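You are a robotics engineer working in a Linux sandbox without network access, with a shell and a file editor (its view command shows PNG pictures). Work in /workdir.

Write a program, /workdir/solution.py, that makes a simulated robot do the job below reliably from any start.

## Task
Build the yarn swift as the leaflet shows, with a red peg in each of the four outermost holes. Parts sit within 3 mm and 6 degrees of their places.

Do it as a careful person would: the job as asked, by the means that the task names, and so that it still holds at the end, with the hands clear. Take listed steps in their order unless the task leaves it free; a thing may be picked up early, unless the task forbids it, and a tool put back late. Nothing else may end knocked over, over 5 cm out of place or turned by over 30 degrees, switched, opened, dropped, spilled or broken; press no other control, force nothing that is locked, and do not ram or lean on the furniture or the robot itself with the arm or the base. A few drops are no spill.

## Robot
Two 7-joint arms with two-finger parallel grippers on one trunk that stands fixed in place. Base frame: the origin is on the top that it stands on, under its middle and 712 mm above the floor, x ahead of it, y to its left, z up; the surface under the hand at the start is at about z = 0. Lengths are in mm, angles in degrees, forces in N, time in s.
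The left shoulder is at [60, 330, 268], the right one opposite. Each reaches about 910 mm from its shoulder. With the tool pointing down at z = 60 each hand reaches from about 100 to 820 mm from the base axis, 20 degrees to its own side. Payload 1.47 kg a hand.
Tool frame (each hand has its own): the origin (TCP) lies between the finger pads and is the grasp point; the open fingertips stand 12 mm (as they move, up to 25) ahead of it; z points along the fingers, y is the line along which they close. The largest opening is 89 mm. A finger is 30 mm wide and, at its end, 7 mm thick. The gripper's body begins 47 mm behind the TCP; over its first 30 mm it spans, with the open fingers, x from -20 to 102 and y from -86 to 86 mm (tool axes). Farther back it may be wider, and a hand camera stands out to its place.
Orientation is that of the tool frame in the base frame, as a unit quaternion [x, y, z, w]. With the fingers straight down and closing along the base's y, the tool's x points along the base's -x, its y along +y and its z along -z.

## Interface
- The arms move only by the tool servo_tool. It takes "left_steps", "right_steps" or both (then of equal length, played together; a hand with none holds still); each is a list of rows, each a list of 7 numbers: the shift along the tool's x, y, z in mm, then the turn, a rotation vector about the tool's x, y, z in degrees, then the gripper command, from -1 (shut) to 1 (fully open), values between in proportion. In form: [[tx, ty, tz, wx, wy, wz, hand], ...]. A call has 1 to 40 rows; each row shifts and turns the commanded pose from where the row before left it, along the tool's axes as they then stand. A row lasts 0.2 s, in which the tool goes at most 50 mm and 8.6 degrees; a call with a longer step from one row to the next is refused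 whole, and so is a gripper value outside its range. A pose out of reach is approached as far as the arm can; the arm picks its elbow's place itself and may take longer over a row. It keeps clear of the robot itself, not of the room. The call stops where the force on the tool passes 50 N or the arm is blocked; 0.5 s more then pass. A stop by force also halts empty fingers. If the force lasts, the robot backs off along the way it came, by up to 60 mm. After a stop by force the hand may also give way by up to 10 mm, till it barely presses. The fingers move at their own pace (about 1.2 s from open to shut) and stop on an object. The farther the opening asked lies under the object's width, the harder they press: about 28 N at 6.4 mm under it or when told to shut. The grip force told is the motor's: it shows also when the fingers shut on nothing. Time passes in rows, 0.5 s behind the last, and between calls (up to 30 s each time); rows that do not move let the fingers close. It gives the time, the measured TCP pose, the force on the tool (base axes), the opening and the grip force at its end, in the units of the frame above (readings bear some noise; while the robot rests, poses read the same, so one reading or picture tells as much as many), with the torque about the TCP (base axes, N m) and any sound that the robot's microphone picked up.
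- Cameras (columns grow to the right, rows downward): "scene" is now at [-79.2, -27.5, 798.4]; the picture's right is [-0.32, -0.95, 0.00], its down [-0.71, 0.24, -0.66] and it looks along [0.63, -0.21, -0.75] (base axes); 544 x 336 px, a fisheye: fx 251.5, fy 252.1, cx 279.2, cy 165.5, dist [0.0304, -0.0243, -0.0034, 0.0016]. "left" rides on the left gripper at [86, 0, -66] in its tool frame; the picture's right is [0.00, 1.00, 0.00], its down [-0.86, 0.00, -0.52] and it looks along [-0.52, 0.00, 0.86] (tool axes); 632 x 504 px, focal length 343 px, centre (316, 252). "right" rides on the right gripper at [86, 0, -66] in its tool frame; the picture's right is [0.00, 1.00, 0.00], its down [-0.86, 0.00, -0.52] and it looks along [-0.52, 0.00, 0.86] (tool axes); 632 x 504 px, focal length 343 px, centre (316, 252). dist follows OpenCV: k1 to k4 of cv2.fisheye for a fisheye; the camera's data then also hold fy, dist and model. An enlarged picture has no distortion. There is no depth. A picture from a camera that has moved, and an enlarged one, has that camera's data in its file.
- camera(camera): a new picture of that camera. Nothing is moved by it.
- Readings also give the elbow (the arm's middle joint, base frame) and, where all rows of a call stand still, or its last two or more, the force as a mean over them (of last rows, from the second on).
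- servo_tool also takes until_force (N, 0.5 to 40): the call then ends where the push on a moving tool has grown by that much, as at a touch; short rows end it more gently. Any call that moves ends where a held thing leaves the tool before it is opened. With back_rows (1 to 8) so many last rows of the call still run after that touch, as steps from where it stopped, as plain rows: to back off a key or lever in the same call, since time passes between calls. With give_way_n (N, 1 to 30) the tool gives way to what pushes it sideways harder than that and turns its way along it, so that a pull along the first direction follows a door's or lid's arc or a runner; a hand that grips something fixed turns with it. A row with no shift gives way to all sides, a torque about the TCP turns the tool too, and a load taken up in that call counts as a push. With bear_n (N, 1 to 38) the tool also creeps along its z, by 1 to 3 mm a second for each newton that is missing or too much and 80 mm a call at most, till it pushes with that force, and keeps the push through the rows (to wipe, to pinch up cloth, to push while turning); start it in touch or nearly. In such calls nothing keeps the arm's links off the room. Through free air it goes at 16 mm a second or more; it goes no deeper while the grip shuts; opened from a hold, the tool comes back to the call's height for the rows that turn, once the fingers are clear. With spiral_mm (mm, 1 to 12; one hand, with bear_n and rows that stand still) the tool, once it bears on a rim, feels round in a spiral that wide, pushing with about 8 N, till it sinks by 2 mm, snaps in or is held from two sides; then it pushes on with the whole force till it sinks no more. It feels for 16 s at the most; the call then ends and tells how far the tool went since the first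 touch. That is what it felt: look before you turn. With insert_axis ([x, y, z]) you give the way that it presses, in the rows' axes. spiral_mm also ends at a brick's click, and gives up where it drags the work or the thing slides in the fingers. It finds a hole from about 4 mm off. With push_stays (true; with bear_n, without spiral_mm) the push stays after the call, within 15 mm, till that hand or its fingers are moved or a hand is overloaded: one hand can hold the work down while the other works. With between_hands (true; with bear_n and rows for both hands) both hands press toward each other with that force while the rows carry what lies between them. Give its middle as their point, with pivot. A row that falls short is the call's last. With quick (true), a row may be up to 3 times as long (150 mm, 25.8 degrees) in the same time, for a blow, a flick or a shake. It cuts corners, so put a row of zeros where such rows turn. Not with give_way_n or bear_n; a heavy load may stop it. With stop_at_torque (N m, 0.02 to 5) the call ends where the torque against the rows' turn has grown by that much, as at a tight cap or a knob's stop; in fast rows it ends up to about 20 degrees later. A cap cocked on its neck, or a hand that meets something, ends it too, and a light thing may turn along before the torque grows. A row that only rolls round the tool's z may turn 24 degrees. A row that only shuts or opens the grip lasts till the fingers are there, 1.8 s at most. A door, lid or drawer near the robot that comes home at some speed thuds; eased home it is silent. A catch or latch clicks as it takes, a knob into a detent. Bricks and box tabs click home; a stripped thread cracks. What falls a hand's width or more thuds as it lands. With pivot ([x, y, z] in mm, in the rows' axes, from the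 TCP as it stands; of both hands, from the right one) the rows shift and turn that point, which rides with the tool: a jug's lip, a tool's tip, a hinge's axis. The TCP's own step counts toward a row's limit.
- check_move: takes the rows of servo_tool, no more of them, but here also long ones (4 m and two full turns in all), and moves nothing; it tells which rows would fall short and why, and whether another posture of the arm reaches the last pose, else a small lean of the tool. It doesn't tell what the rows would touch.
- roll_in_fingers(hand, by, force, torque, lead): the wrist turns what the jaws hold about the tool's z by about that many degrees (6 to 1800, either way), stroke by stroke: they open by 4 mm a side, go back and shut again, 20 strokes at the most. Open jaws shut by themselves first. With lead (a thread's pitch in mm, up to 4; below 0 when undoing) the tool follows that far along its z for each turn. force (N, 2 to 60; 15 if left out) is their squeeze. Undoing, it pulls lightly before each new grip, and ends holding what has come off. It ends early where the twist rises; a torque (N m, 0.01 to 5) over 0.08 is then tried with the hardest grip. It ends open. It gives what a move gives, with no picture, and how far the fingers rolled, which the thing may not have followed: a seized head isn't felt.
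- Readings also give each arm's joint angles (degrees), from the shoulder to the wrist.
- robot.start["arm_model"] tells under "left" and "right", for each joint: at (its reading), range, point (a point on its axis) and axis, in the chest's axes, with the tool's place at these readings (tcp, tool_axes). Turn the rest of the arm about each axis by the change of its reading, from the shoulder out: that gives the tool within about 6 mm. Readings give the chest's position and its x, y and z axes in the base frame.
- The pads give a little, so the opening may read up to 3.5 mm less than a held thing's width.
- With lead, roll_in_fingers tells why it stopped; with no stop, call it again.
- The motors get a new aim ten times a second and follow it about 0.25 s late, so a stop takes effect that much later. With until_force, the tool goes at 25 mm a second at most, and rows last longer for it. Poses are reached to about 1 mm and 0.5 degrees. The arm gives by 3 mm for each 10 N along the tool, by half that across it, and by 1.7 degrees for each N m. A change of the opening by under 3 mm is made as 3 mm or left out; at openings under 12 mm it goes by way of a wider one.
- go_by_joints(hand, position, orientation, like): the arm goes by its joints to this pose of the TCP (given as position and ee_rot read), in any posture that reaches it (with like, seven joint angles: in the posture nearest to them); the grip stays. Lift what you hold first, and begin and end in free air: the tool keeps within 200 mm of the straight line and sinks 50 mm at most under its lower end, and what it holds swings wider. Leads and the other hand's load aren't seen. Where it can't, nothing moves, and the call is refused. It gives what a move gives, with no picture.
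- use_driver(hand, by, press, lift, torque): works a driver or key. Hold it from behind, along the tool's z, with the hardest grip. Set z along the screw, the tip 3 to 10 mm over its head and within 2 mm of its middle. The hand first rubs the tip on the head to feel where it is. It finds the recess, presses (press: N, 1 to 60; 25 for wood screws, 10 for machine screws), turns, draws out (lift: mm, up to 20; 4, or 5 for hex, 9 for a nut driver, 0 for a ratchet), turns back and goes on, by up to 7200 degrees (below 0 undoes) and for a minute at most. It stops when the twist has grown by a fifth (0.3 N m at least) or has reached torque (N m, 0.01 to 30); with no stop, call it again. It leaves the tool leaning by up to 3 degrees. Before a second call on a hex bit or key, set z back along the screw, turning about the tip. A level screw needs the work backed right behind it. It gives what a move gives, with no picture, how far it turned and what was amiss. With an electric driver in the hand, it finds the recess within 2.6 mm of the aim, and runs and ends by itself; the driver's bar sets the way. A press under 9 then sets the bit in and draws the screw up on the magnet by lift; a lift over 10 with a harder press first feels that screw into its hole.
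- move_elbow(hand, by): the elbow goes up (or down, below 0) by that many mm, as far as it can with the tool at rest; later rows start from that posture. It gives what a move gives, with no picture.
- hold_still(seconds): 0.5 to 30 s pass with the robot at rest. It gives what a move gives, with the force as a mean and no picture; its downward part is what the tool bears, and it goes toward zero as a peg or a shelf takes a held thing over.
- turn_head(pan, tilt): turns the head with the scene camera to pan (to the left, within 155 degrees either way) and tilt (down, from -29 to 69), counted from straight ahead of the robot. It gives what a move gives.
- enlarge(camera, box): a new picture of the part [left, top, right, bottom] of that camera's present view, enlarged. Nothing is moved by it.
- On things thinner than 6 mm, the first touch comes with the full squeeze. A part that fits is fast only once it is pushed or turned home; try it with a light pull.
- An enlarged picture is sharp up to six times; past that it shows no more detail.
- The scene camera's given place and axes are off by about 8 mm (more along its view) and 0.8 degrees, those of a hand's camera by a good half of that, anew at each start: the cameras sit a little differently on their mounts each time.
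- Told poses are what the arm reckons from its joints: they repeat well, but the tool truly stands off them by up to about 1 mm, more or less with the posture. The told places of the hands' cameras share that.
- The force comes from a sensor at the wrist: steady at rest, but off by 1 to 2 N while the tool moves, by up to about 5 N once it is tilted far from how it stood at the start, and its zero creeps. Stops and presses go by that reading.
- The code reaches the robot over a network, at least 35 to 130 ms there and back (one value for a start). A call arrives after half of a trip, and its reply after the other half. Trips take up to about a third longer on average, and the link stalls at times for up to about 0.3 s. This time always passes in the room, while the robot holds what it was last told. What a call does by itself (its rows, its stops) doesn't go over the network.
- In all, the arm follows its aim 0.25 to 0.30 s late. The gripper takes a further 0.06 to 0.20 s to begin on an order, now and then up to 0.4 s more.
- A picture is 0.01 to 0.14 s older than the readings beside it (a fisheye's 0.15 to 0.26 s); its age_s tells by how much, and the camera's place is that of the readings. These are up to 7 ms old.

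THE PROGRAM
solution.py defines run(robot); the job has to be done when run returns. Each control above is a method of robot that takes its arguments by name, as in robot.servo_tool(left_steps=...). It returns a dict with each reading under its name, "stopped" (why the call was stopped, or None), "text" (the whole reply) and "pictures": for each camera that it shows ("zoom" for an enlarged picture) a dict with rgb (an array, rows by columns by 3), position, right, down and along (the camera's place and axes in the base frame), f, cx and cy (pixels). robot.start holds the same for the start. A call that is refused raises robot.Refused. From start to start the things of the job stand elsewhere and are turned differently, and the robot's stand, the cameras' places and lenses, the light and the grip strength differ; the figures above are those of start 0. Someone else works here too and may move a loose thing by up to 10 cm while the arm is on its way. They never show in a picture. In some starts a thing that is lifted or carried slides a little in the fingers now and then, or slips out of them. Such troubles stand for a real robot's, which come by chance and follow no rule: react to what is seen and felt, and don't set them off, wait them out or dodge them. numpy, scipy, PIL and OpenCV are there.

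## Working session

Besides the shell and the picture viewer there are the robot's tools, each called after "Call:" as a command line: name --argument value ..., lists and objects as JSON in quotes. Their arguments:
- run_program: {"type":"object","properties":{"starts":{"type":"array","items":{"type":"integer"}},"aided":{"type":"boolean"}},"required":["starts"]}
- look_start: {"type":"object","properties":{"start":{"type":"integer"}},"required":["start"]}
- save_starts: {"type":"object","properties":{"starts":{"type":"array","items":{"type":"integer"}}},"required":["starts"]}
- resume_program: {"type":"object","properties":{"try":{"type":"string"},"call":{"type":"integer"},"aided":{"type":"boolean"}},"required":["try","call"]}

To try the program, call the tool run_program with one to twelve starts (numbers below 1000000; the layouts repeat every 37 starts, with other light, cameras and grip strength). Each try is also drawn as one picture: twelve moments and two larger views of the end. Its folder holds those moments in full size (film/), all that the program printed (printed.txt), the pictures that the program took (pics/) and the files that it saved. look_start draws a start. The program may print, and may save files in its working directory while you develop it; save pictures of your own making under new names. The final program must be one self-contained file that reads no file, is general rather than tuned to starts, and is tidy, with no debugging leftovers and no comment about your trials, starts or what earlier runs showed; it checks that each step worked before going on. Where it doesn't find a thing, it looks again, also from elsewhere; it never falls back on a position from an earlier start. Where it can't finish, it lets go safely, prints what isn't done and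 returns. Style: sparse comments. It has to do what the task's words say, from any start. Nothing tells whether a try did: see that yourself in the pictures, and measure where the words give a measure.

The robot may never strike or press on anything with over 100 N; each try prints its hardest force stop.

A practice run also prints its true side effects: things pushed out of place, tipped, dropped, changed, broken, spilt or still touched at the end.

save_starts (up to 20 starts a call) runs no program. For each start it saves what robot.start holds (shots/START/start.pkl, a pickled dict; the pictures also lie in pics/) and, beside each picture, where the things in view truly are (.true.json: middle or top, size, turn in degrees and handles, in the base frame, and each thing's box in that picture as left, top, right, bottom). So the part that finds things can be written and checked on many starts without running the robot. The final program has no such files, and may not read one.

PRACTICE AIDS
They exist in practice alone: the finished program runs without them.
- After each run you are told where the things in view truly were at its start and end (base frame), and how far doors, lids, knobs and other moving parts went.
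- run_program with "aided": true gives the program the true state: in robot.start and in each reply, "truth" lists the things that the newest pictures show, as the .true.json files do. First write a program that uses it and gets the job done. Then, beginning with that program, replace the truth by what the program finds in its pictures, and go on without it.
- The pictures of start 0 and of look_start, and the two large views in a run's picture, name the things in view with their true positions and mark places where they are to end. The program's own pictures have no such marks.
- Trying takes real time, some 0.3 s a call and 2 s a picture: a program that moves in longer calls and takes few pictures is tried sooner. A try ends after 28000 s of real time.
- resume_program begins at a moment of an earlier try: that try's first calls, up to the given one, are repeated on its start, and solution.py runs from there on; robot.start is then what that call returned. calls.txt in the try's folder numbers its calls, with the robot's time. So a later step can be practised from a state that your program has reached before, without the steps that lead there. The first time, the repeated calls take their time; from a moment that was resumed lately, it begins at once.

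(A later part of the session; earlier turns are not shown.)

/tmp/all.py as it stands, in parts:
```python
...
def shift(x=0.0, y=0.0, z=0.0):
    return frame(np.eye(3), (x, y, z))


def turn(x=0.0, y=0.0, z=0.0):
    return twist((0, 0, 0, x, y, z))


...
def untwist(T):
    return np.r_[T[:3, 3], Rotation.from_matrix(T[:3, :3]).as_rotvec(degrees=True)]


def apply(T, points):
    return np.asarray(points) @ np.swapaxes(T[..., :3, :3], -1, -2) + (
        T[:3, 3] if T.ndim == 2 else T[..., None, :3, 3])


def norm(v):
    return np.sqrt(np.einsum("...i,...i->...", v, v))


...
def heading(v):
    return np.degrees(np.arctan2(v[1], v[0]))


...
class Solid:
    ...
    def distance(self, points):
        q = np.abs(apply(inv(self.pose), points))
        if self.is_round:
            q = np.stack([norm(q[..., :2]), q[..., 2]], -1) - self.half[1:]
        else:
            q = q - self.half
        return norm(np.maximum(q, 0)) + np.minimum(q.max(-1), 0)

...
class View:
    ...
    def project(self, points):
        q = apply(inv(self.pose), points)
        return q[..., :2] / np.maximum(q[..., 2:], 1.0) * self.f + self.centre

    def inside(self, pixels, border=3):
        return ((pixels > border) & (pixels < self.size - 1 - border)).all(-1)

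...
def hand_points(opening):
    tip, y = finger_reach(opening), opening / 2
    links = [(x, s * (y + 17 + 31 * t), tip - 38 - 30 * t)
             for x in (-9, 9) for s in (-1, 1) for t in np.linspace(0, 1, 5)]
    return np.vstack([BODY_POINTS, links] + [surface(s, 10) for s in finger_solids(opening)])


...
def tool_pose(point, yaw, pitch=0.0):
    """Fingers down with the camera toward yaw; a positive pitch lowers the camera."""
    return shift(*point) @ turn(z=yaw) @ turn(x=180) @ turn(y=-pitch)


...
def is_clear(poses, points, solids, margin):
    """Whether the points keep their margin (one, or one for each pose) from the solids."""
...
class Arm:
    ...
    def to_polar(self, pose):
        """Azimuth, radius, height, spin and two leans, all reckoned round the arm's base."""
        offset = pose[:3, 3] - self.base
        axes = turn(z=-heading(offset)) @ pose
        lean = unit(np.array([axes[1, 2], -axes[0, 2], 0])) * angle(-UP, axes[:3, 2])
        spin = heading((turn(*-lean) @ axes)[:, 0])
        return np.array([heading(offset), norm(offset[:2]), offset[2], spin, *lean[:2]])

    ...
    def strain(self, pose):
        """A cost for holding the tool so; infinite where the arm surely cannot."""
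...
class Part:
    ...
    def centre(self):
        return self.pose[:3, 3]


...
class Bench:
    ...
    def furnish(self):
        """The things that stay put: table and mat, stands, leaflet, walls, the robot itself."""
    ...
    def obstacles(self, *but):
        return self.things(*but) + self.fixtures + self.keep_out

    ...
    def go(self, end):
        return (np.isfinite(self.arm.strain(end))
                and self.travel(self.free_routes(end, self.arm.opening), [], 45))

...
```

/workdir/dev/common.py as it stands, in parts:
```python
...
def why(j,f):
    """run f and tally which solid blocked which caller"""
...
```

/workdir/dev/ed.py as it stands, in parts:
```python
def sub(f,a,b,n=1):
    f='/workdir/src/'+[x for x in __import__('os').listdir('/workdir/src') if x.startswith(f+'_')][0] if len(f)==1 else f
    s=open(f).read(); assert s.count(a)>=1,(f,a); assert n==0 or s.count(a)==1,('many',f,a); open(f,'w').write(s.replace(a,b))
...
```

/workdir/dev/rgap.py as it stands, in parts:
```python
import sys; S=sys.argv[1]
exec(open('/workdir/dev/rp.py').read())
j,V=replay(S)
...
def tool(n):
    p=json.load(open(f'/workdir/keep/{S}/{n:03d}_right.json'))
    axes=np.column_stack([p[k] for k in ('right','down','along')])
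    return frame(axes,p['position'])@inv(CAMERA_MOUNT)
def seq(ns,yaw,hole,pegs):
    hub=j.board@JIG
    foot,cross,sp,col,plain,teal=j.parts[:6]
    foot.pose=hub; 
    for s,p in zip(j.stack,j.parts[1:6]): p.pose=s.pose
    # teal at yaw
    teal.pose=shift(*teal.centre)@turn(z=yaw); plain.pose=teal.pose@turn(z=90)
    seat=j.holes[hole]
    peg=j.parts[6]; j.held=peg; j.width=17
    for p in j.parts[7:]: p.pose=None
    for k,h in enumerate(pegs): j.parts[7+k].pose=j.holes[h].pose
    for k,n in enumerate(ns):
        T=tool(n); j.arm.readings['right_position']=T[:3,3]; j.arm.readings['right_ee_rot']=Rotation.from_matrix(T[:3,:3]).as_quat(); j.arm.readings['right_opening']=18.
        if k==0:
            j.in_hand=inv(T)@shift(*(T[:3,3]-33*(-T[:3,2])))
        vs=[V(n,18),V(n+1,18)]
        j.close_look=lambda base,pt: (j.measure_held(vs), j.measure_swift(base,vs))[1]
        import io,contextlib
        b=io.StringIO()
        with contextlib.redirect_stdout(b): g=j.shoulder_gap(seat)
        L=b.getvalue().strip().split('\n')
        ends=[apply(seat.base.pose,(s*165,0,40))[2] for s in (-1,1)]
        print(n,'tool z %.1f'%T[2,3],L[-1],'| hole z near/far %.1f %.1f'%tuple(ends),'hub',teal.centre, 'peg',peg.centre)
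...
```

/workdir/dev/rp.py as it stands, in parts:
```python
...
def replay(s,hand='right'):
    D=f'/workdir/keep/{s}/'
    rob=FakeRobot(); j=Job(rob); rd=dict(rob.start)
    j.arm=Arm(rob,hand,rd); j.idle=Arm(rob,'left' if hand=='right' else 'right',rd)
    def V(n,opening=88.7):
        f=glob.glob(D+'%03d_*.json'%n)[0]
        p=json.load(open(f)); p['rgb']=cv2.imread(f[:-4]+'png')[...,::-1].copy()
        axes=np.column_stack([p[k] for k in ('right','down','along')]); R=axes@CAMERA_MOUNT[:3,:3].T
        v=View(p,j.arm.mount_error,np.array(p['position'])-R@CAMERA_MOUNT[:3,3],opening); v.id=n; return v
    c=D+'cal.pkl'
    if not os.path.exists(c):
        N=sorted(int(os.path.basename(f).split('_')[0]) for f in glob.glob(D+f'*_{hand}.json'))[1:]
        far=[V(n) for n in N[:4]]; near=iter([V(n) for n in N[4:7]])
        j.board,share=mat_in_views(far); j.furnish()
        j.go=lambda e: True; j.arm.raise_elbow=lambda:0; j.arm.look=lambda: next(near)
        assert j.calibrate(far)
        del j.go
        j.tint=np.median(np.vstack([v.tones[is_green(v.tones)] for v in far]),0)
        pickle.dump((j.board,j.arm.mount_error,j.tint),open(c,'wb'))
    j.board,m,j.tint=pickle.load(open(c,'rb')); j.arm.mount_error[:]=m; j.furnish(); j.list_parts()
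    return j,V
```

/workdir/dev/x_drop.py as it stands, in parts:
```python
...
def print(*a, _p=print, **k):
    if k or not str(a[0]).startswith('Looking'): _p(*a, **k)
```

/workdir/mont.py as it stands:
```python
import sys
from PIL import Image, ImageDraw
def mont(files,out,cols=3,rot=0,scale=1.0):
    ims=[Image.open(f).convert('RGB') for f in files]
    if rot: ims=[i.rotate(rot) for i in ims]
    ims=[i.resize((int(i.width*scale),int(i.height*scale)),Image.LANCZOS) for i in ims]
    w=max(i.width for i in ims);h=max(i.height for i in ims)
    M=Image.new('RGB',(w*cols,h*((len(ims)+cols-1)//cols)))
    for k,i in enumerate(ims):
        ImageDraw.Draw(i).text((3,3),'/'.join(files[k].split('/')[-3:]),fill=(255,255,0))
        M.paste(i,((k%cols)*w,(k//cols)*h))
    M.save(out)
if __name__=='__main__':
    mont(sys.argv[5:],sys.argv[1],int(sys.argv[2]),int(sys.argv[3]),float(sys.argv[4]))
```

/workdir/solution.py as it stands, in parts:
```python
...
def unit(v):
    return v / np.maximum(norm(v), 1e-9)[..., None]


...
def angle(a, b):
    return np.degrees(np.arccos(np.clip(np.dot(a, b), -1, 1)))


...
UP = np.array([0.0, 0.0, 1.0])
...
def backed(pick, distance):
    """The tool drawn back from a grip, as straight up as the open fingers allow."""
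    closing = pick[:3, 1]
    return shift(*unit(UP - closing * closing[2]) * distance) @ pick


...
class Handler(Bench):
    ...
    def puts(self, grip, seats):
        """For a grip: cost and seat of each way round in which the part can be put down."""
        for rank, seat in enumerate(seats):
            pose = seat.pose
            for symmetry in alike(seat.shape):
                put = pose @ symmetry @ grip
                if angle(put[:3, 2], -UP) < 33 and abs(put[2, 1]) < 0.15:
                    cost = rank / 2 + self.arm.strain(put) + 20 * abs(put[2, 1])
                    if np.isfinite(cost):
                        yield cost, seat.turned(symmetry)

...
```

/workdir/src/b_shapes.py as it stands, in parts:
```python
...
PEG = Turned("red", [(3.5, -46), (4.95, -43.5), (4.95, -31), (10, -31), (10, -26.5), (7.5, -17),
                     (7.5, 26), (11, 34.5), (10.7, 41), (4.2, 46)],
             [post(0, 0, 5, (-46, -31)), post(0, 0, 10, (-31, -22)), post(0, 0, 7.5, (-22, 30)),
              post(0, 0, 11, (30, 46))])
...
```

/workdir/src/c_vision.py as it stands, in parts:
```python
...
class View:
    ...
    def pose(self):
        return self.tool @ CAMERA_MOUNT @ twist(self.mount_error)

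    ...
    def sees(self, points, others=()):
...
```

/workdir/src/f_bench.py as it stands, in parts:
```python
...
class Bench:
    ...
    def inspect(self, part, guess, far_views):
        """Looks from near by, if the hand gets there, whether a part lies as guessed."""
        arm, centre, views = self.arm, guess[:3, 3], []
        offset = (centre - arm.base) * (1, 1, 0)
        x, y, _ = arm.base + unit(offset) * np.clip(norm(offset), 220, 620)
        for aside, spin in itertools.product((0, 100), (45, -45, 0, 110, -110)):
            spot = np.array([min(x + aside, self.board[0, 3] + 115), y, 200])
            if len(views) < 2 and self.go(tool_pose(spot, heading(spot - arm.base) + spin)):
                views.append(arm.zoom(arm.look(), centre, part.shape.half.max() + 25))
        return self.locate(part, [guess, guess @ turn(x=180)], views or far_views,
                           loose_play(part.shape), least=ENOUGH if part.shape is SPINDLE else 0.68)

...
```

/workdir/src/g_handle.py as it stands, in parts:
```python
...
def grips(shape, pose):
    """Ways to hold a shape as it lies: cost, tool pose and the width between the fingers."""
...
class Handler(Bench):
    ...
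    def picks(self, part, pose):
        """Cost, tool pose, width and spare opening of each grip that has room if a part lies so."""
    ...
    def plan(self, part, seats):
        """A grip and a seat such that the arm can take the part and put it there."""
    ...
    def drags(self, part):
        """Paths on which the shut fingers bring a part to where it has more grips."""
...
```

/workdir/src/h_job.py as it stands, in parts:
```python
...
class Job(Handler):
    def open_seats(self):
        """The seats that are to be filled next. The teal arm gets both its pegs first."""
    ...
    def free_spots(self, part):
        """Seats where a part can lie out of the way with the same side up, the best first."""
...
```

View /tmp/m191.png

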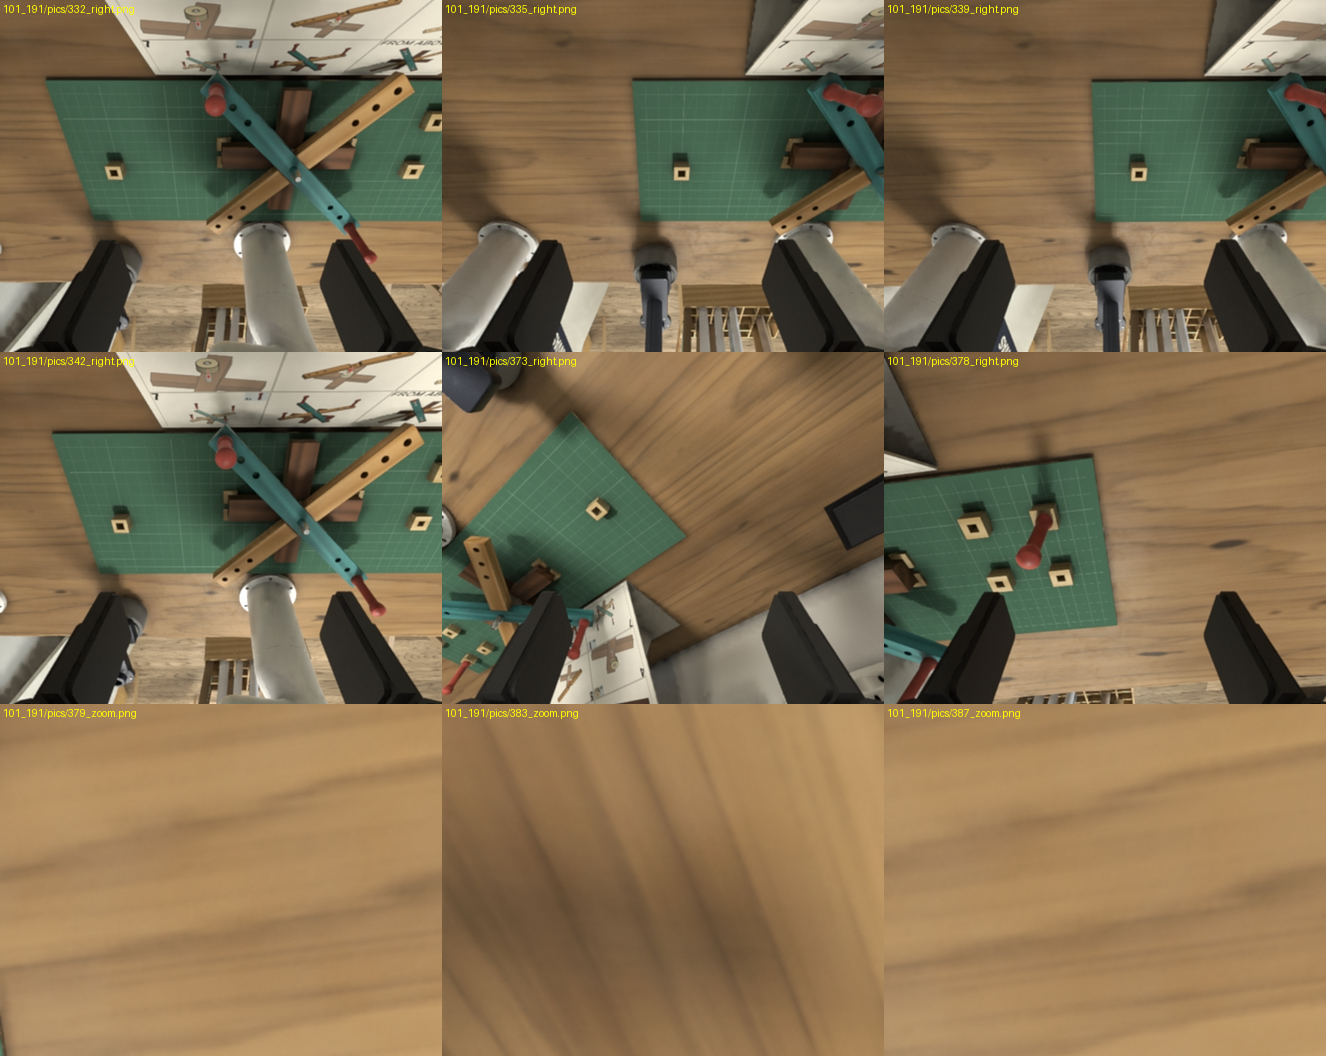

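```bash
cd /workdir && cat > /tmp/r191.py <<'EOF'
exec(open('/workdir/dev/rp.py').read())
j,V=replay('101_191')
print(untwist(j.board))
P=np.array([639,-815,11.])
N=sorted(int(os.path.basename(f).split('_')[0]) for f in glob.glob('/workdir/keep/101_191/pics/*_right.json'))
for n in N:
    if n<300: continue
    v=V(n); u=v.project(P); d=apply(inv(v.pose),P)
    if d[2]>0 and v.inside(u,0): print(n,u,d.round(),j.arm.to_polar(v.tool).round())
EOF
sed -i "s#f=glob.glob(D+'%03d_\*.json'%n)\[0\]#f=(glob.glob(D+'%03d_*.json'%n)+glob.glob(D+'pics/%03d_*.json'%n))[0]#; s#glob.glob(D+f'\*_{hand}.json'))#glob.glob(D+f'*_{hand}.json')+glob.glob(D+f'pics/*_{hand}.json'))#" dev/rp.py; timeout 500 python /tmp/r191.py
```

```text
cal [-1.71 -4.44  3.47  0.16 -0.06  0.08  1.43  0.92  0.    0.    0.    0.01] [ 265.43 -351.08    0.      0.      0.      0.01] [0.59 0.61 0.61] [0.75 0.75 0.65] 0.78
[ 265.43 -351.08    0.      0.      0.      0.01]
370 [301.52 498.6 ] [-32. 559. 775.] [ 46. 282. 330.  75.   0.   0.]
404 [156.96 340.6 ] [-242.  136.  523.] [-68. 510. 329. -75.   0.   0.]
504 [301.22 496.  ] [-32. 555. 778.] [ 46. 283. 330.  75.  -0.   0.]
542 [158.23 339.79] [-240.  135.  524.] [-67. 510. 330. -75.  -0.  -0.]
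630 [300.33 495.19] [-34. 554. 779.] [ 46. 283. 331.  76.  -0.   0.]
685 [157.85 336.62] [-241.  130.  525.] [-67. 510. 331. -75.   0.  -0.]
```

```bash
cd /workdir && P=keep/101_191/pics; python mont.py /tmp/m191.png 2 0 1 $P/404_right.png $P/421_right.png $P/422_zoom.png $P/425_right.png; cat > /tmp/r191b.py <<'EOF'
exec(open('/workdir/dev/rp.py').read())
j,V=replay('101_191')
for n in (378,382,386,390,394,398,421,425,445,448,453,457,460,465,469,473,516,521,525,529,533,537,559,563,567,571):
    v=V(n); z=V(n+1); 
    ray=z.pose[:3,:3]@np.array([(z.size[0]/2-z.centre[0])/z.f,(z.size[1]/2-z.centre[1])/z.f,1]) if hasattr(z,'centre') else z.pose[:3,2]
    print(n,v.tool[:3,3].round(),j.arm.to_polar(v.tool)[3].round(),(z.pose[:3,3]-ray*(z.pose[2,3]-10)/ray[2]).round())
EOF
sed -n 1,60p src/c_vision.py; timeout 300 python /tmp/r191b.py
```

```text
# ---------------------------------------------------------------- measuring in pictures

RANDOM = np.random.default_rng(0)
CAMERA_MOUNT = shift(86.4, 0, -66) @ turn(y=-31.15) @ turn(z=90)


def finger_reach(opening):
    """How far the fingertips stand ahead of the TCP."""
    return np.sqrt(55.0 ** 2 - (opening / 2 - 9) ** 2) - 30


def finger_solids(opening):
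    tip, y = finger_reach(opening), opening / 2
    solids = []
    for s in (-1, 1):
        solids += [box((-15, 15), (s * y, s * (y + 6.5)), (tip - 42, tip)),
                   box((-9, 9), (s * (y + 5), s * (y + 14)), (tip - 40, tip - 7)),
                   box((-14, 14), (s * (y + 1), s * (y + 19)), (-47, tip - 37))]
    return solids


def log_tones(rgb):
    """Per pixel log(R/G), log(B/G) and log(G)."""
    r, g, b = cv2.split(np.log(rgb + 8))
    return cv2.merge([r - g, b - g, g])


class View:
    """A hand camera's picture. All views share the array that holds the camera's mount error."""

    def __init__(self, picture, mount_error, tcp, opening):
        self.rgb = np.asarray(picture["rgb"], np.uint8)
        self.mount_error, self.opening = mount_error, opening
        axes = np.column_stack([picture[k] for k in ("right", "down", "along")])
        self.tool = frame(Rotation.from_matrix(axes @ CAMERA_MOUNT[:3, :3].T).as_matrix(), tcp)
        self.f = picture["f"]
        self.centre = np.array([picture["cx"], picture["cy"]]) - 0.5
        self.size = np.array(self.rgb.shape[1::-1])

    @property
    def pose(self):
        return self.tool @ CAMERA_MOUNT @ twist(self.mount_error)

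    @cached_property
    def smooth(self):
        return cv2.GaussianBlur(self.rgb.astype(np.float32), (0, 0), 0.7)

    @cached_property
    def tones(self):
        return log_tones(self.smooth)

    def project(self, points):
        q = apply(inv(self.pose), points)
        return q[..., :2] / np.maximum(q[..., 2:], 1.0) * self.f + self.centre

    def inside(self, pixels, border=3):
        return ((pixels > border) & (pixels < self.size - 1 - border)).all(-1)

    def sees(self, points, others=()):
378 [ 383. -742.  203.] 45.0 [ 437. -814.   10.]
382 [ 380. -742.  200.] -45.0 [ 535. -794.   10.]
386 [ 381. -745.  199.] 45.0 [ 435. -829.   10.]
390 [ 380. -744.  200.] -45.0 [ 530. -804.   10.]
394 [ 381. -737.  199.] 45.0 [ 435. -797.   10.]
398 [ 381. -737.  200.] -45.0 [ 538. -780.   10.]
421 [ 385. -767.  202.] 45.0 [ 431. -859.   10.]
425 [ 381. -768.  200.] -45.0 [ 525. -830.   10.]
445 [ 344. -666.  167.] 50.0 [ 323. -667.   10.]
448 [ 344. -666.  125.] 50.0 [ 317. -667.   10.]
453 [ 345. -667.  130.] 50.0 [ 262. -668.   10.]
457 [ 404. -466.  179.] 52.0 [ 367. -488.   10.]
460 [ 403. -467.  151.] 51.0 [ 359. -493.   10.]
465 [ 403. -466.  142.] 51.0 [ 359. -493.   10.]
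469 [ 403. -466.  133.] 51.0 [ 355. -495.   10.]
473 [ 403. -466.  193.] 51.0 [ 358. -493.   10.]
516 [ 382. -732.  201.] 45.0 [ 438. -790.   10.]
521 [ 381. -732.  201.] -45.0 [ 540. -773.   10.]
525 [ 380. -735.  200.] 45.0 [ 436. -801.   10.]
529 [ 381. -735.  199.] -45.0 [ 537. -782.   10.]
533 [ 380. -731.  200.] 45.0 [ 436. -795.   10.]
537 [ 380. -732.  200.] -45.0 [ 539. -772.   10.]
559 [ 380. -754.  205.] 45.0 [ 432. -846.   10.]
563 [ 380. -753.  200.] -45.0 [ 527. -820.   10.]
567 [ 381. -759.  200.] 45.0 [ 429. -852.   10.]
571 [ 380. -759.  200.] -45.0 [ 527. -823.   10.]
```

View /tmp/m191.png

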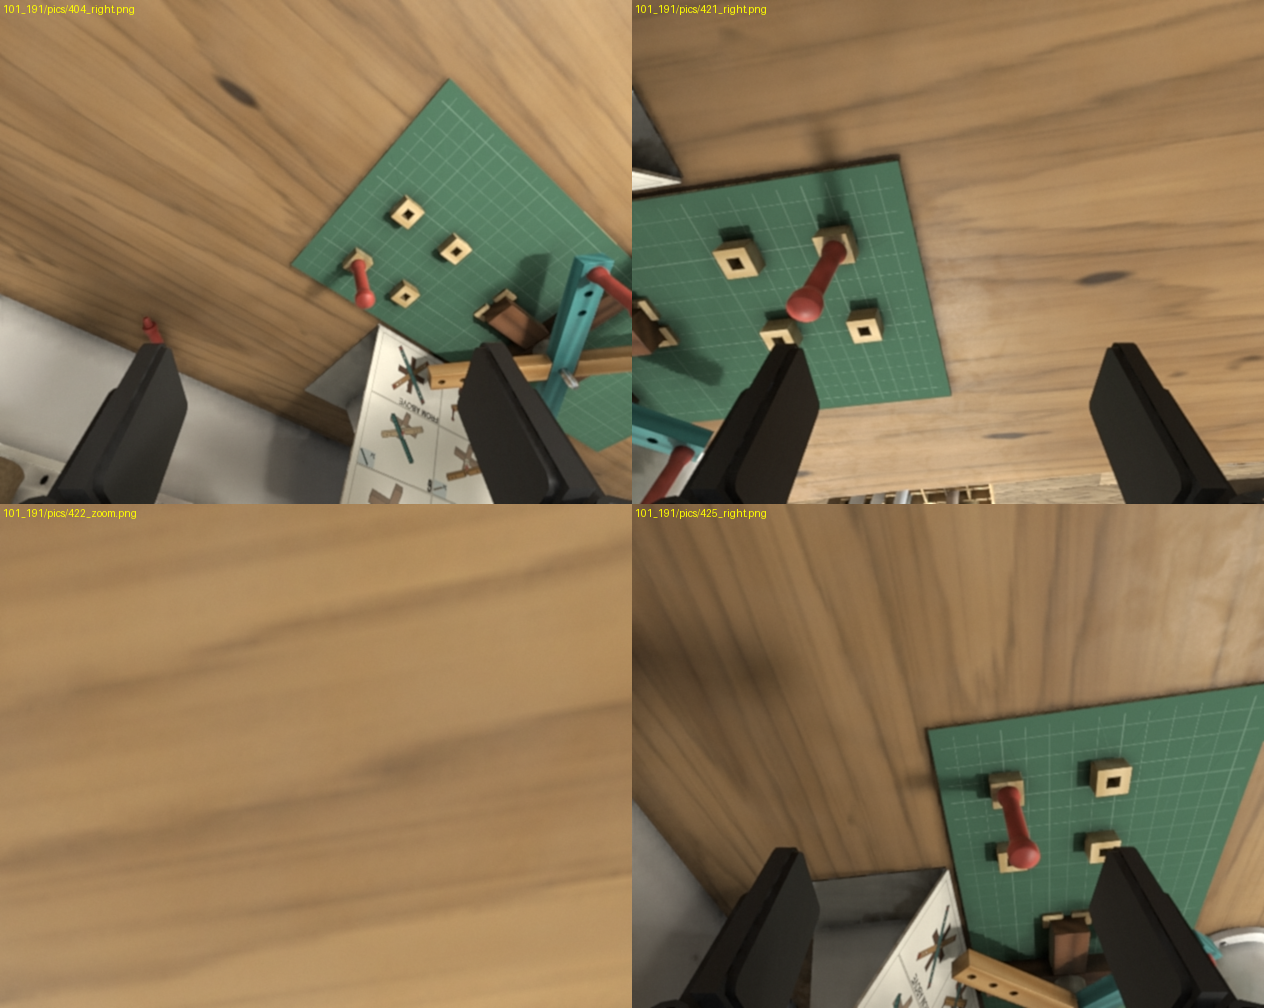

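```bash
cd /workdir && cat > /tmp/r191c.py <<'EOF'
exec(open('/workdir/dev/rp.py').read())
j,V=replay('101_191')
v=V(404)
def back(v,u,z):
    ray=v.pose[:3,:3]@np.r_[(np.array(u)-v.centre)/v.f,1]
    return (v.pose[:3,3]-ray*(v.pose[2,3]-z)/ray[2]).round()
print('wall',back(v,(0,297),0),back(v,(345,442),0),'tip',back(v,(148,319),8))
tip=back(v,(148,319),8); P=np.array([639,-815,11.])
print(PEG.half,PEG.profile)
hub=np.array([285,-350,0.])
j.parts[1].pose=j.foot.pose@turn(z=90)
for p,s in zip(j.parts[1:6],j.stack): p.pose=s.pose
for p,h in zip(j.parts[6:9],(j.holes[2],j.holes[3],j.holes[1])): p.pose=h.pose
peg=j.parts[9]
def lie(P,yaw): return shift(*P)@turn(z=yaw)@turn(y=87)
yaw=heading(P-tip); print(yaw)
j.arm.readings['right_position']=[380,-700,330]; j.arm.readings['right_ee_rot']=[1,0,0,0]
peg.pose=lie(P,yaw)
print(j.open_seats()[0].pose[:3,3])
pk=why(j,lambda:list(j.picks(peg,peg.pose))); print(len(pk))
for c,p,w,s in sorted(pk,key=lambda r:r[0])[:5]: print(round(c,1),p[:3,3].round(),j.arm.to_polar(p).round(),w,s)
print(why(j,lambda:j.plan(peg,j.free_spots(peg))))
print(why(j,lambda:len(list(itertools.islice(j.drags(peg),10)))))
EOF
timeout 550 python /tmp/r191c.py; cat dev/cover.py | head -40
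```

```text
wall [  706. -1030.     0.] [ 691. -398.    0.] tip [ 609. -843.    8.]
[11. 11. 46.] [[  3.5  -46.  ]
 [  4.95 -43.5 ]
 [  4.95 -31.  ]
 [ 10.   -31.  ]
 [ 10.   -26.5 ]
 [  7.5  -17.  ]
 [  7.5   26.  ]
 [ 11.    34.5 ]
 [ 10.7   41.  ]
 [  4.2   46.  ]]
43.025065989118026
[ 402.13 -467.73  101.  ]
    136 picks 1450 [ 718. -351.  545.] [148. 600. 355.]
    47 picks 1450 [   0.    0. -100.] [1500. 1500.  100.]
    46 picks 1457 [   0.    0. -100.] [1500. 1500.  100.]
    7 picks 1450 [ 763. -351.  450.] [ 102. 1500.  450.]
    4 is_clear 699 [ 718. -351.  545.] [148. 600. 355.]
    4 picks 1458 [ 718. -351.  545.] [148. 600. 355.]
    0.3s
0
no plan peg 0 0 0.0
    136 picks 1450 [ 718. -351.  545.] [148. 600. 355.]
    47 picks 1450 [   0.    0. -100.] [1500. 1500.  100.]
    46 picks 1457 [   0.    0. -100.] [1500. 1500.  100.]
    7 picks 1450 [ 763. -351.  450.] [ 102. 1500.  450.]
    4 is_clear 699 [ 718. -351.  545.] [148. 600. 355.]
    4 picks 1458 [ 718. -351.  545.] [148. 600. 355.]
    1.3s
None
    108 picks 1457 [   0.    0. -100.] [1500. 1500.  100.]
    50 is_clear 699 [ 718. -351.  545.] [148. 600. 355.]
    34 picks 1458 [ 718. -351.  545.] [148. 600. 355.]
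    34 picks 1450 [   0.    0. -100.] [1500. 1500.  100.]
    25 <genexpr> 1801 [ 718. -351.  545.] [148. 600. 355.]
    19 picks 1450 [ 718. -351.  545.] [148. 600. 355.]
    0.3s
0
exec(open('/workdir/dev/rp.py').read())
def note(*a): pass
j,V=replay('164')
for part,seat in zip(j.parts[1:6],j.stack): part.pose=seat.pose
for part,seat in zip(j.parts[6:8],j.holes[2:]): part.pose=seat.pose
j.parts[8].pose=j.stands[3].pose
def setpose(a,P):
    a.readings[a.name+'_position']=P[:3,3]; a.readings[a.name+'_ee_rot']=Rotation.from_matrix(P[:3,:3]).as_quat()
setpose(j.arm,tool_pose((380,-600,330),0)); j.parked=j.idle.from_polar((8,300,330,0,0,0)); setpose(j.idle,j.parked); j.furnish()
peg=j.parts[9]
def test(x,y,yaw):
    peg.pose=j.board@shift(x-265,y,10.6)@turn(z=yaw)@turn(y=90)
    if j.plan(peg,j.free_spots(peg)): return 'P'
    for path in itertools.islice(j.drags(peg),10):
        if next(j.free_routes(path[0],0),None): return 'd'
    return '.'
if __name__=='__main__':
    for y in map(int,sys.argv[1:]):
        t=time.time()
        print(y,*['%d:'%x+''.join(test(x,y,yaw) for yaw in (0,45,78,135,180,270)) for x in (540,560,585,605,630)],'%.0fs'%(time.time()-t),flush=True)
```

```bash
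cd /workdir && cat dev/ed.py && python - <<'EOF'
exec(open('/workdir/dev/ed.py').read())
sub('e','''    """The tool drawn back from a grip, as straight up as the open fingers allow."""
    closing = pick[:3, 1]
    return shift(*unit(UP - closing * closing[2]) * distance) @ pick
''','''    """The tool drawn back from a grip: upward as the open fingers allow, low if it leans far."""
    closing, pointing = pick[:3, 1], pick[:3, 2]
    way = UP - 3 * pointing * (1, 1, 0) * (angle(pointing, -UP) > 42)
    return shift(*unit(way - closing * (closing @ way)) * distance) @ pick
''')
sub('g','''                if angle(put[:3, 2], -UP) < 33 and abs(put[2, 1]) < 0.15:''','''                if angle(put[:3, 2], -UP) < (33 if seat.depth else 50) and abs(put[2, 1]) < 0.15:''')
EOF
timeout 550 python /tmp/r191c.py; nproc
```

```text
def sub(f,a,b,n=1):
    f='/workdir/src/'+[x for x in __import__('os').listdir('/workdir/src') if x.startswith(f+'_')][0] if len(f)==1 else f
    s=open(f).read(); assert s.count(a)>=1,(f,a); assert n==0 or s.count(a)==1,('many',f,a); open(f,'w').write(s.replace(a,b))
def between(f,a,b,new):
    f='/workdir/src/'+[x for x in __import__('os').listdir('/workdir/src') if x.startswith(f+'_')][0] if len(f)==1 else f
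    s=open(f).read(); i=s.index(a); j=s.index(b,i+1) if b else len(s); open(f,'w').write(s[:i]+new+s[j:])
wall [  706. -1030.     0.] [ 691. -398.    0.] tip [ 609. -843.    8.]
[11. 11. 46.] [[  3.5  -46.  ]
 [  4.95 -43.5 ]
 [  4.95 -31.  ]
 [ 10.   -31.  ]
 [ 10.   -26.5 ]
 [  7.5  -17.  ]
 [  7.5   26.  ]
 [ 11.    34.5 ]
 [ 10.7   41.  ]
 [  4.2   46.  ]]
43.025065989118026
[ 402.13 -467.73  101.  ]
    136 picks 1451 [ 718. -351.  545.] [148. 600. 355.]
    47 picks 1451 [   0.    0. -100.] [1500. 1500.  100.]
    46 picks 1458 [   0.    0. -100.] [1500. 1500.  100.]
    7 picks 1451 [ 763. -351.  450.] [ 102. 1500.  450.]
    4 is_clear 700 [ 718. -351.  545.] [148. 600. 355.]
    4 picks 1459 [ 718. -351.  545.] [148. 600. 355.]
    0.2s
0
no plan peg 0 0 0.0
    136 picks 1451 [ 718. -351.  545.] [148. 600. 355.]
    47 picks 1451 [   0.    0. -100.] [1500. 1500.  100.]
    46 picks 1458 [   0.    0. -100.] [1500. 1500.  100.]
    7 picks 1451 [ 763. -351.  450.] [ 102. 1500.  450.]
    4 is_clear 700 [ 718. -351.  545.] [148. 600. 355.]
    4 picks 1459 [ 718. -351.  545.] [148. 600. 355.]
    1.3s
None
    108 picks 1458 [   0.    0. -100.] [1500. 1500.  100.]
    50 is_clear 700 [ 718. -351.  545.] [148. 600. 355.]
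    34 picks 1459 [ 718. -351.  545.] [148. 600. 355.]
    34 picks 1451 [   0.    0. -100.] [1500. 1500.  100.]
    25 <genexpr> 1802 [ 718. -351.  545.] [148. 600. 355.]
    19 picks 1451 [ 718. -351.  545.] [148. 600. 355.]
    0.3s
0
2
```

```bash
cd /workdir && sed -i '/^pk=why/,$d' /tmp/r191c.py && cp /tmp/r191c.py /tmp/r191d.py && cat >> /tmp/r191d.py <<'EOF'
rows=set()
for c,p,w in grips(PEG,peg.pose):
    q=j.arm.to_polar(p); lean=angle(p[:3,2],-UP)
    if lean>40 and p[0,2]>0 and abs(p[2,1])<.01:
        H=apply(p,hand_points(w))
        print(round(c,1),p[:3,3].round(),q.round(),'strain %.1f'%j.arm.strain(p),'w',w,'gnd %.1f %.1f'%(H[:,2].min(),apply(p,hand_points(w+12))[:,2].min()),[round(float(s.distance(H).min())) for s in j.keep_out[:4]])
EOF
timeout 500 python /tmp/r191d.py
```

```text
wall [  706. -1030.     0.] [ 691. -398.    0.] tip [ 609. -843.    8.]
[11. 11. 46.] [[  3.5  -46.  ]
 [  4.95 -43.5 ]
 [  4.95 -31.  ]
 [ 10.   -31.  ]
 [ 10.   -26.5 ]
 [  7.5  -17.  ]
 [  7.5   26.  ]
 [ 11.    34.5 ]
 [ 10.7   41.  ]
 [  4.2   46.  ]]
43.025065989118026
[ 402.13 -467.73  101.  ]
8.2 [ 652. -803.   31.] [-39. 758.  31.  82.  47.  -7.] strain inf w 21.953846153846154 gnd 2.9 3.2 [-15, 1019, -21, -26]
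11.8 [ 652. -803.   34.] [-39. 758.  34.  82.  47.  -7.] strain inf w 21.953846153846154 gnd 6.1 6.5 [-14, 1019, -21, -26]
8.2 [ 652. -803.   31.] [-39. 758.  31. -98.  47.  -7.] strain inf w 21.953846153846154 gnd -13.7 -13.7 [-15, 1030, -21, -24]
11.8 [ 652. -803.   34.] [-39. 758.  34. -98.  47.  -7.] strain inf w 21.953846153846154 gnd -10.5 -10.5 [-14, 1029, -21, -24]
10.9 [ 599. -852.   27.] [-44. 751.  27.  87.  48.  -2.] strain inf w 9.9 gnd -0.9 -1.0 [27, 1068, -1, 27]
14.4 [ 599. -853.   30.] [-44. 751.  30.  87.  48.  -2.] strain inf w 9.9 gnd 2.3 2.2 [24, 1068, 0, 27]
10.9 [ 599. -852.   27.] [-44. 751.  27. -93.  48.  -2.] strain inf w 9.9 gnd -17.6 -17.6 [29, 1081, -1, 33]
14.4 [ 599. -853.   30.] [-44. 751.  30. -93.  48.  -2.] strain inf w 9.9 gnd -14.4 -14.4 [28, 1081, 0, 33]
10.0 [ 604. -848.   27.] [-44. 751.  27.  87.  48.  -3.] strain inf w 20.0 gnd -0.6 -0.3 [25, 1064, -6, 22]
13.5 [ 604. -848.   31.] [-44. 751.  31.  87.  48.  -3.] strain inf w 20.0 gnd 2.7 3.0 [23, 1064, -5, 22]
10.0 [ 604. -848.   27.] [-44. 751.  27. -93.  48.  -3.] strain inf w 20.0 gnd -17.1 -17.1 [25, 1075, -6, 24]
13.5 [ 604. -848.   31.] [-44. 751.  31. -93.  48.  -3.] strain inf w 20.0 gnd -13.9 -13.9 [23, 1075, -5, 25]
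8.5 [ 613. -840.   28.] [-43. 752.  28.  86.  48.  -4.] strain inf w 20.0 gnd 0.0 0.3 [18, 1055, -10, 13]
12.0 [ 613. -840.   31.] [-43. 752.  31.  86.  48.  -4.] strain inf w 20.0 gnd 3.3 3.6 [16, 1055, -10, 13]
8.5 [ 613. -840.   28.] [-43. 752.  28. -94.  48.  -4.] strain inf w 20.0 gnd -16.5 -16.5 [18, 1067, -10, 16]
12.0 [ 613. -840.   31.] [-43. 752.  31. -94.  48.  -4.] strain inf w 20.0 gnd -13.3 -13.3 [16, 1067, -10, 16]
9.5 [ 621. -831.   29.] [-42. 753.  29.  85.  48.  -4.] strain inf w 20.0 gnd 0.7 1.0 [13, 1047, -19, 5]
13.0 [ 621. -832.   32.] [-42. 753.  32.  85.  48.  -4.] strain inf w 20.0 gnd 3.9 4.2 [10, 1047, -19, 5]
9.5 [ 621. -831.   29.] [-42. 753.  29. -95.  48.  -4.] strain inf w 20.0 gnd -15.9 -15.9 [13, 1059, -19, 7]
13.0 [ 621. -832.   32.] [-42. 753.  32. -95.  48.  -4.] strain inf w 20.0 gnd -12.6 -12.6 [10, 1059, -19, 7]
11.0 [ 630. -823.   29.] [-41. 754.  29.  84.  48.  -5.] strain inf w 16.05263157894737 gnd 1.3 1.5 [4, 1039, -20, -4]
14.5 [ 630. -823.   32.] [-41. 754.  32.  84.  48.  -5.] strain inf w 16.05263157894737 gnd 4.5 4.7 [3, 1039, -20, -4]
11.0 [ 630. -823.   29.] [-41. 754.  29. -96.  48.  -5.] strain inf w 16.05263157894737 gnd -15.3 -15.3 [4, 1052, -20, -1]
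14.5 [ 630. -823.   32.] [-41. 754.  32. -96.  48.  -5.] strain inf w 16.05263157894737 gnd -12.0 -12.0 [3, 1052, -20, 0]
10.5 [ 639. -815.   30.] [-40. 755.  30.  83.  48.  -6.] strain inf w 15.0 gnd 1.9 2.0 [-1, 1031, -18, -13]
14.0 [ 639. -815.   33.] [-40. 755.  33.  83.  48.  -6.] strain inf w 15.0 gnd 5.2 5.3 [-1, 1031, -18, -13]
10.5 [ 639. -815.   30.] [-40. 755.  30. -97.  48.  -6.] strain inf w 15.0 gnd -14.6 -14.6 [-1, 1044, -18, -9]
14.0 [ 639. -815.   33.] [-40. 755.  33. -97.  48.  -6.] strain inf w 15.0 gnd -11.4 -11.4 [-1, 1044, -18, -9]
9.0 [ 648. -807.   30.] [-39. 757.  30.  82.  48.  -7.] strain inf w 21.953846153846154 gnd 2.6 2.9 [-10, 1023, -21, -22]
12.5 [ 648. -807.   34.] [-39. 757.  34.  82.  48.  -7.] strain inf w 21.953846153846154 gnd 5.8 6.2 [-10, 1023, -21, -22]
9.0 [ 648. -807.   30.] [-39. 757.  30. -98.  48.  -7.] strain inf w 21.953846153846154 gnd -14.0 -14.0 [-10, 1034, -21, -20]
12.5 [ 648. -807.   34.] [-39. 757.  34. -98.  48.  -7.] strain inf w 21.953846153846154 gnd -10.8 -10.8 [-10, 1033, -21, -20]
9.0 [ 657. -799.   31.] [-38. 759.  31.  81.  47.  -7.] strain inf w 21.953846153846154 gnd 3.2 3.6 [-19, 1014, -26, -31]
12.5 [ 656. -799.   34.] [-38. 759.  34.  81.  47.  -7.] strain inf w 21.953846153846154 gnd 6.4 6.8 [-19, 1014, -26, -30]
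9.0 [ 657. -799.   31.] [-38. 759.  31. -99.  47.  -7.] strain inf w 21.953846153846154 gnd -13.4 -13.4 [-19, 1026, -26, -26]
12.5 [ 656. -799.   34.] [-38. 759.  34. -99.  47.  -7.] strain inf w 21.953846153846154 gnd -10.1 -10.1 [-19, 1025, -26, -29]
10.5 [ 665. -790.   32.] [-37. 761.  32.  80.  47.  -8.] strain inf w 21.953846153846154 gnd 3.8 4.2 [-28, 1006, -24, -39]
14.0 [ 665. -791.   35.] [-37. 761.  35.  80.  47.  -8.] strain inf w 21.953846153846154 gnd 7.1 7.4 [-28, 1006, -24, -39]
10.5 [ 665. -790.   32.] [ -37.  761.   32. -100.   47.   -8.] strain inf w 21.953846153846154 gnd -12.8 -12.8 [-28, 1017, -24, -32]
14.0 [ 665. -791.   35.] [ -37.  761.   35. -100.   47.   -8.] strain inf w 21.953846153846154 gnd -9.5 -9.5 [-28, 1017, -24, -33]
```

```bash
cd /workdir && cp src_bak20/*.py src/ && sed -n 60,72p src/c_vision.py && cat > /tmp/cov.py <<'EOF'
exec(open('/workdir/dev/rp.py').read())
def note(*a): pass
j,V=replay('101_191')
proto=V(404)
import copy
def view_at(P):
    v=copy.copy(proto); v.tool=P; return v
def seen(P,pt):
    v=view_at(P)
    pts=pt+np.array([(0,0,0),(35,0,0),(-35,0,0),(0,35,0),(0,-35,0.)])
    return (v.sees(pts,j.fixtures)&v.inside(v.project(pts))&(apply(inv(v.pose),pts)[:,2]>0)).mean()
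def survey(x,spin,span):
    spots=[apply(j.board,(x,y,330)) for y in np.linspace(-span,span,3+span//200)]
    P=[tool_pose(s,heading(s-j.arm.base)+spin if spin else 0) for s in spots]
    return [p for p in P if np.isfinite(j.arm.strain(p))]
def insp(centre,leaning):
    arm=j.arm; offset=(centre-arm.base)*(1,1,0); out=[]
    x,y,_=arm.base+unit(offset)*np.clip(norm(offset),220,620)
    for aside,spin in itertools.product((0,100),(45,-45,0,110,-110)):
        spot=np.array([min(x+aside,j.board[0,3]+115),y,200])
        lean=np.clip(heading((200,centre[0]-spot[0])),0,leaning)
        P=shift(*spot)@turn(y=-lean)@tool_pose((0,0,0),heading(spot-arm.base)+spin)
        if len(out)<2 and np.isfinite(arm.strain(P)) and is_clear([P],hand_points(89),j.obstacles(),2): out.append(P)
    return out
for by in (-350,-250):
    j.board=shift(265,by); j.furnish()
    H=[survey(115,None,330),survey(115,None,600),survey(-10,75,450),survey(-10,-75,450)]
    print('board',by,'  per x: surveys/hunts | inspect now | inspect leaning')
    for y in (600,500,400,300,240,-240,-300,-400,-500):
        print('%5d'%y,*['%d:%s|%s|%s'%(x,''.join('%d'%round(5*max(seen(P,np.array([x,by+y,10.])) for P in h)) for h in H),
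           *(''.join('%d'%round(5*seen(P,np.array([x,by+y,10.]))) for P in insp(np.array([x,by+y,10.]),l)).ljust(2,'-') for l in (0,35))) for x in (440,480,520,560,600)])
EOF
timeout 500 python /tmp/cov.py
```

```text
    def sees(self, points, others=()):
        seen = self.inside(self.project(points))
        eye, tool = self.pose[:3, 3], self.tool
        for solid in finger_solids(self.opening):
            seen[seen] = ~solid.moved(tool).hides(points[seen], eye, 1.0)
        for solid in others:
            seen[seen] = ~solid.hides(points[seen], eye, -0.5)
        return seen

    def outline(self, shape, pose, others=()):
        """A shape's visible edge points, their pixels, their normals, and which run lengthwise."""
        points, tangents = shape.outline(apply(inv(pose), self.pose[:3, 3]))
        seen = self.sees(apply(pose, points), others)
board -350   per x: surveys/hunts | inspect now | inspect leaning
  600 440:5554|55|55 480:3453|52|55 520:1152|50|45 560:0050|30|45 600:0051|--|35
  500 440:5555|55|55 480:4455|54|55 520:1155|--|55 560:0055|--|55 600:0054|--|--
  400 440:5555|--|-- 480:4455|--|-- 520:1155|--|-- 560:0055|--|-- 600:0053|--|--
  300 440:5555|--|-- 480:4454|--|-- 520:1152|--|-- 560:0050|--|-- 600:0050|--|--
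  240 440:4443|--|-- 480:4452|--|-- 520:1150|--|-- 560:0050|--|-- 600:0050|--|--
 -240 440:4434|44|44 480:4425|45|45 520:1105|15|55 560:0005|05|55 600:0005|03|55
 -300 440:5555|55|55 480:4435|45|55 520:1125|15|55 560:0005|05|55 600:0005|04|55
 -400 440:5555|55|55 480:4455|45|55 520:1155|15|55 560:0045|05|55 600:0015|03|55
 -500 440:5555|55|55 480:4455|35|55 520:1155|05|55 560:0055|04|55 600:0035|02|55
board -250   per x: surveys/hunts | inspect now | inspect leaning
  600 440:5553|22|15 480:3450|11|05 520:1150|10|05 560:0050|00|05 600:0050|00|04
  500 440:5555|55|55 480:4455|52|55 520:1155|50|45 560:0054|30|45 600:0053|--|35
  400 440:5555|55|55 480:4455|54|55 520:1155|--|55 560:0052|--|55 600:0050|--|--
  300 440:5555|--|-- 480:4453|--|-- 520:1151|--|-- 560:0050|--|-- 600:0050|--|--
  240 440:4443|--|-- 480:4452|--|-- 520:1150|--|-- 560:0050|--|-- 600:0050|--|--
 -240 440:4434|44|44 480:4425|35|45 520:1105|15|45 560:0005|05|45 600:0005|02|45
 -300 440:5555|55|55 480:4455|45|55 520:1135|15|55 560:0005|05|55 600:0005|03|55
 -400 440:5555|55|55 480:4455|45|55 520:1155|15|55 560:0035|05|55 600:0024|04|55
 -500 440:5555|55|55 480:4455|45|55 520:1155|15|55 560:0055|05|55 600:0055|03|55
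```

```bash
cd /workdir && python - <<'EOF'
exec(open('/workdir/dev/ed.py').read())
sub('f','''            if len(views) < 2 and self.go(tool_pose(spot, heading(spot - arm.base) + spin)):
''','''            lean = turn(y=-np.clip(heading((200, centre[0] - spot[0])), 0, 35))
            if len(views) < 2 and self.go(
                    shift(*spot) @ lean @ tool_pose(0 * Z, heading(spot - arm.base) + spin)):
''')
EOF
grep -n -A3 "^def heading" src/a_geometry.py; cat dev/x_under.py; cat src/z_run.py; cat build.py; ls runs | tail -30; ls runs/094*; head -3 runs/094*/calls.txt
```

```text
61:def heading(v):
62-    return np.degrees(np.arctan2(v[1], v[0]))
63-
64-


# resume on a built stack: preset its poses
_list_parts = Job.list_parts
def _preset(self):
    _list_parts(self)
    for seat, part in zip(self.stack, self.parts[1:]):
        part.pose = seat.pose
    for seat, part in zip(self.holes, self.parts[6:]):
        part.pose = seat.pose
Job.list_parts = _preset
_calibrate = Job.calibrate
def _lenient(self, views):
    global FAINT
    keep, FAINT = FAINT, 0.2
    try: return _calibrate(self, views)
    finally: FAINT = keep
Job.calibrate = _lenient


def run(robot):
    job = Job(robot)
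    try:
        job.start()
        job.build()
        missing = job.undone()
    except (Trouble, robot.Refused) as trouble:
        print(f"Stopped: {trouble}")
        if job.parts:
            job.free_hand()
        missing = job.undone() + ["the last check"]
    print(f"Not done: {', '.join(missing)}." if missing else "The yarn swift is built.")
import glob,sys,os
src=''.join(open(f).read() for f in sorted(glob.glob('/workdir/src/[a-z]_*.py')))
if 'final' in sys.argv:
    src=''.join(l for l in src.splitlines(True) if not l.rstrip().endswith('#D'))
else:
    for a in sys.argv[1:]: src+=open(a).read()
    src+=open('/workdir/dev/recorder.py').read()
compile(src,'solution.py','exec')
open('/workdir/solution.py','w').write(src); print(len(src.splitlines()),'lines')
098_start180
098_start183
099_start177
099_start178
099_start182
099_start184
100_start109
100_start113
100_start127
100_start137
100_start141
100_start151
100_start161
100_start175
100_start180
100_start183
100_start72
100_start97
101_start185
101_start186
101_start187
101_start188
101_start189
101_start190
101_start191
101_start192
101_start193
101_start194
101_start195
101_start196
calls.txt
film.png
log.txt
printed.txt
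solution.py
1 1.3 s turn_head
2 2.3 s hold_still
3 2.4 s camera
```

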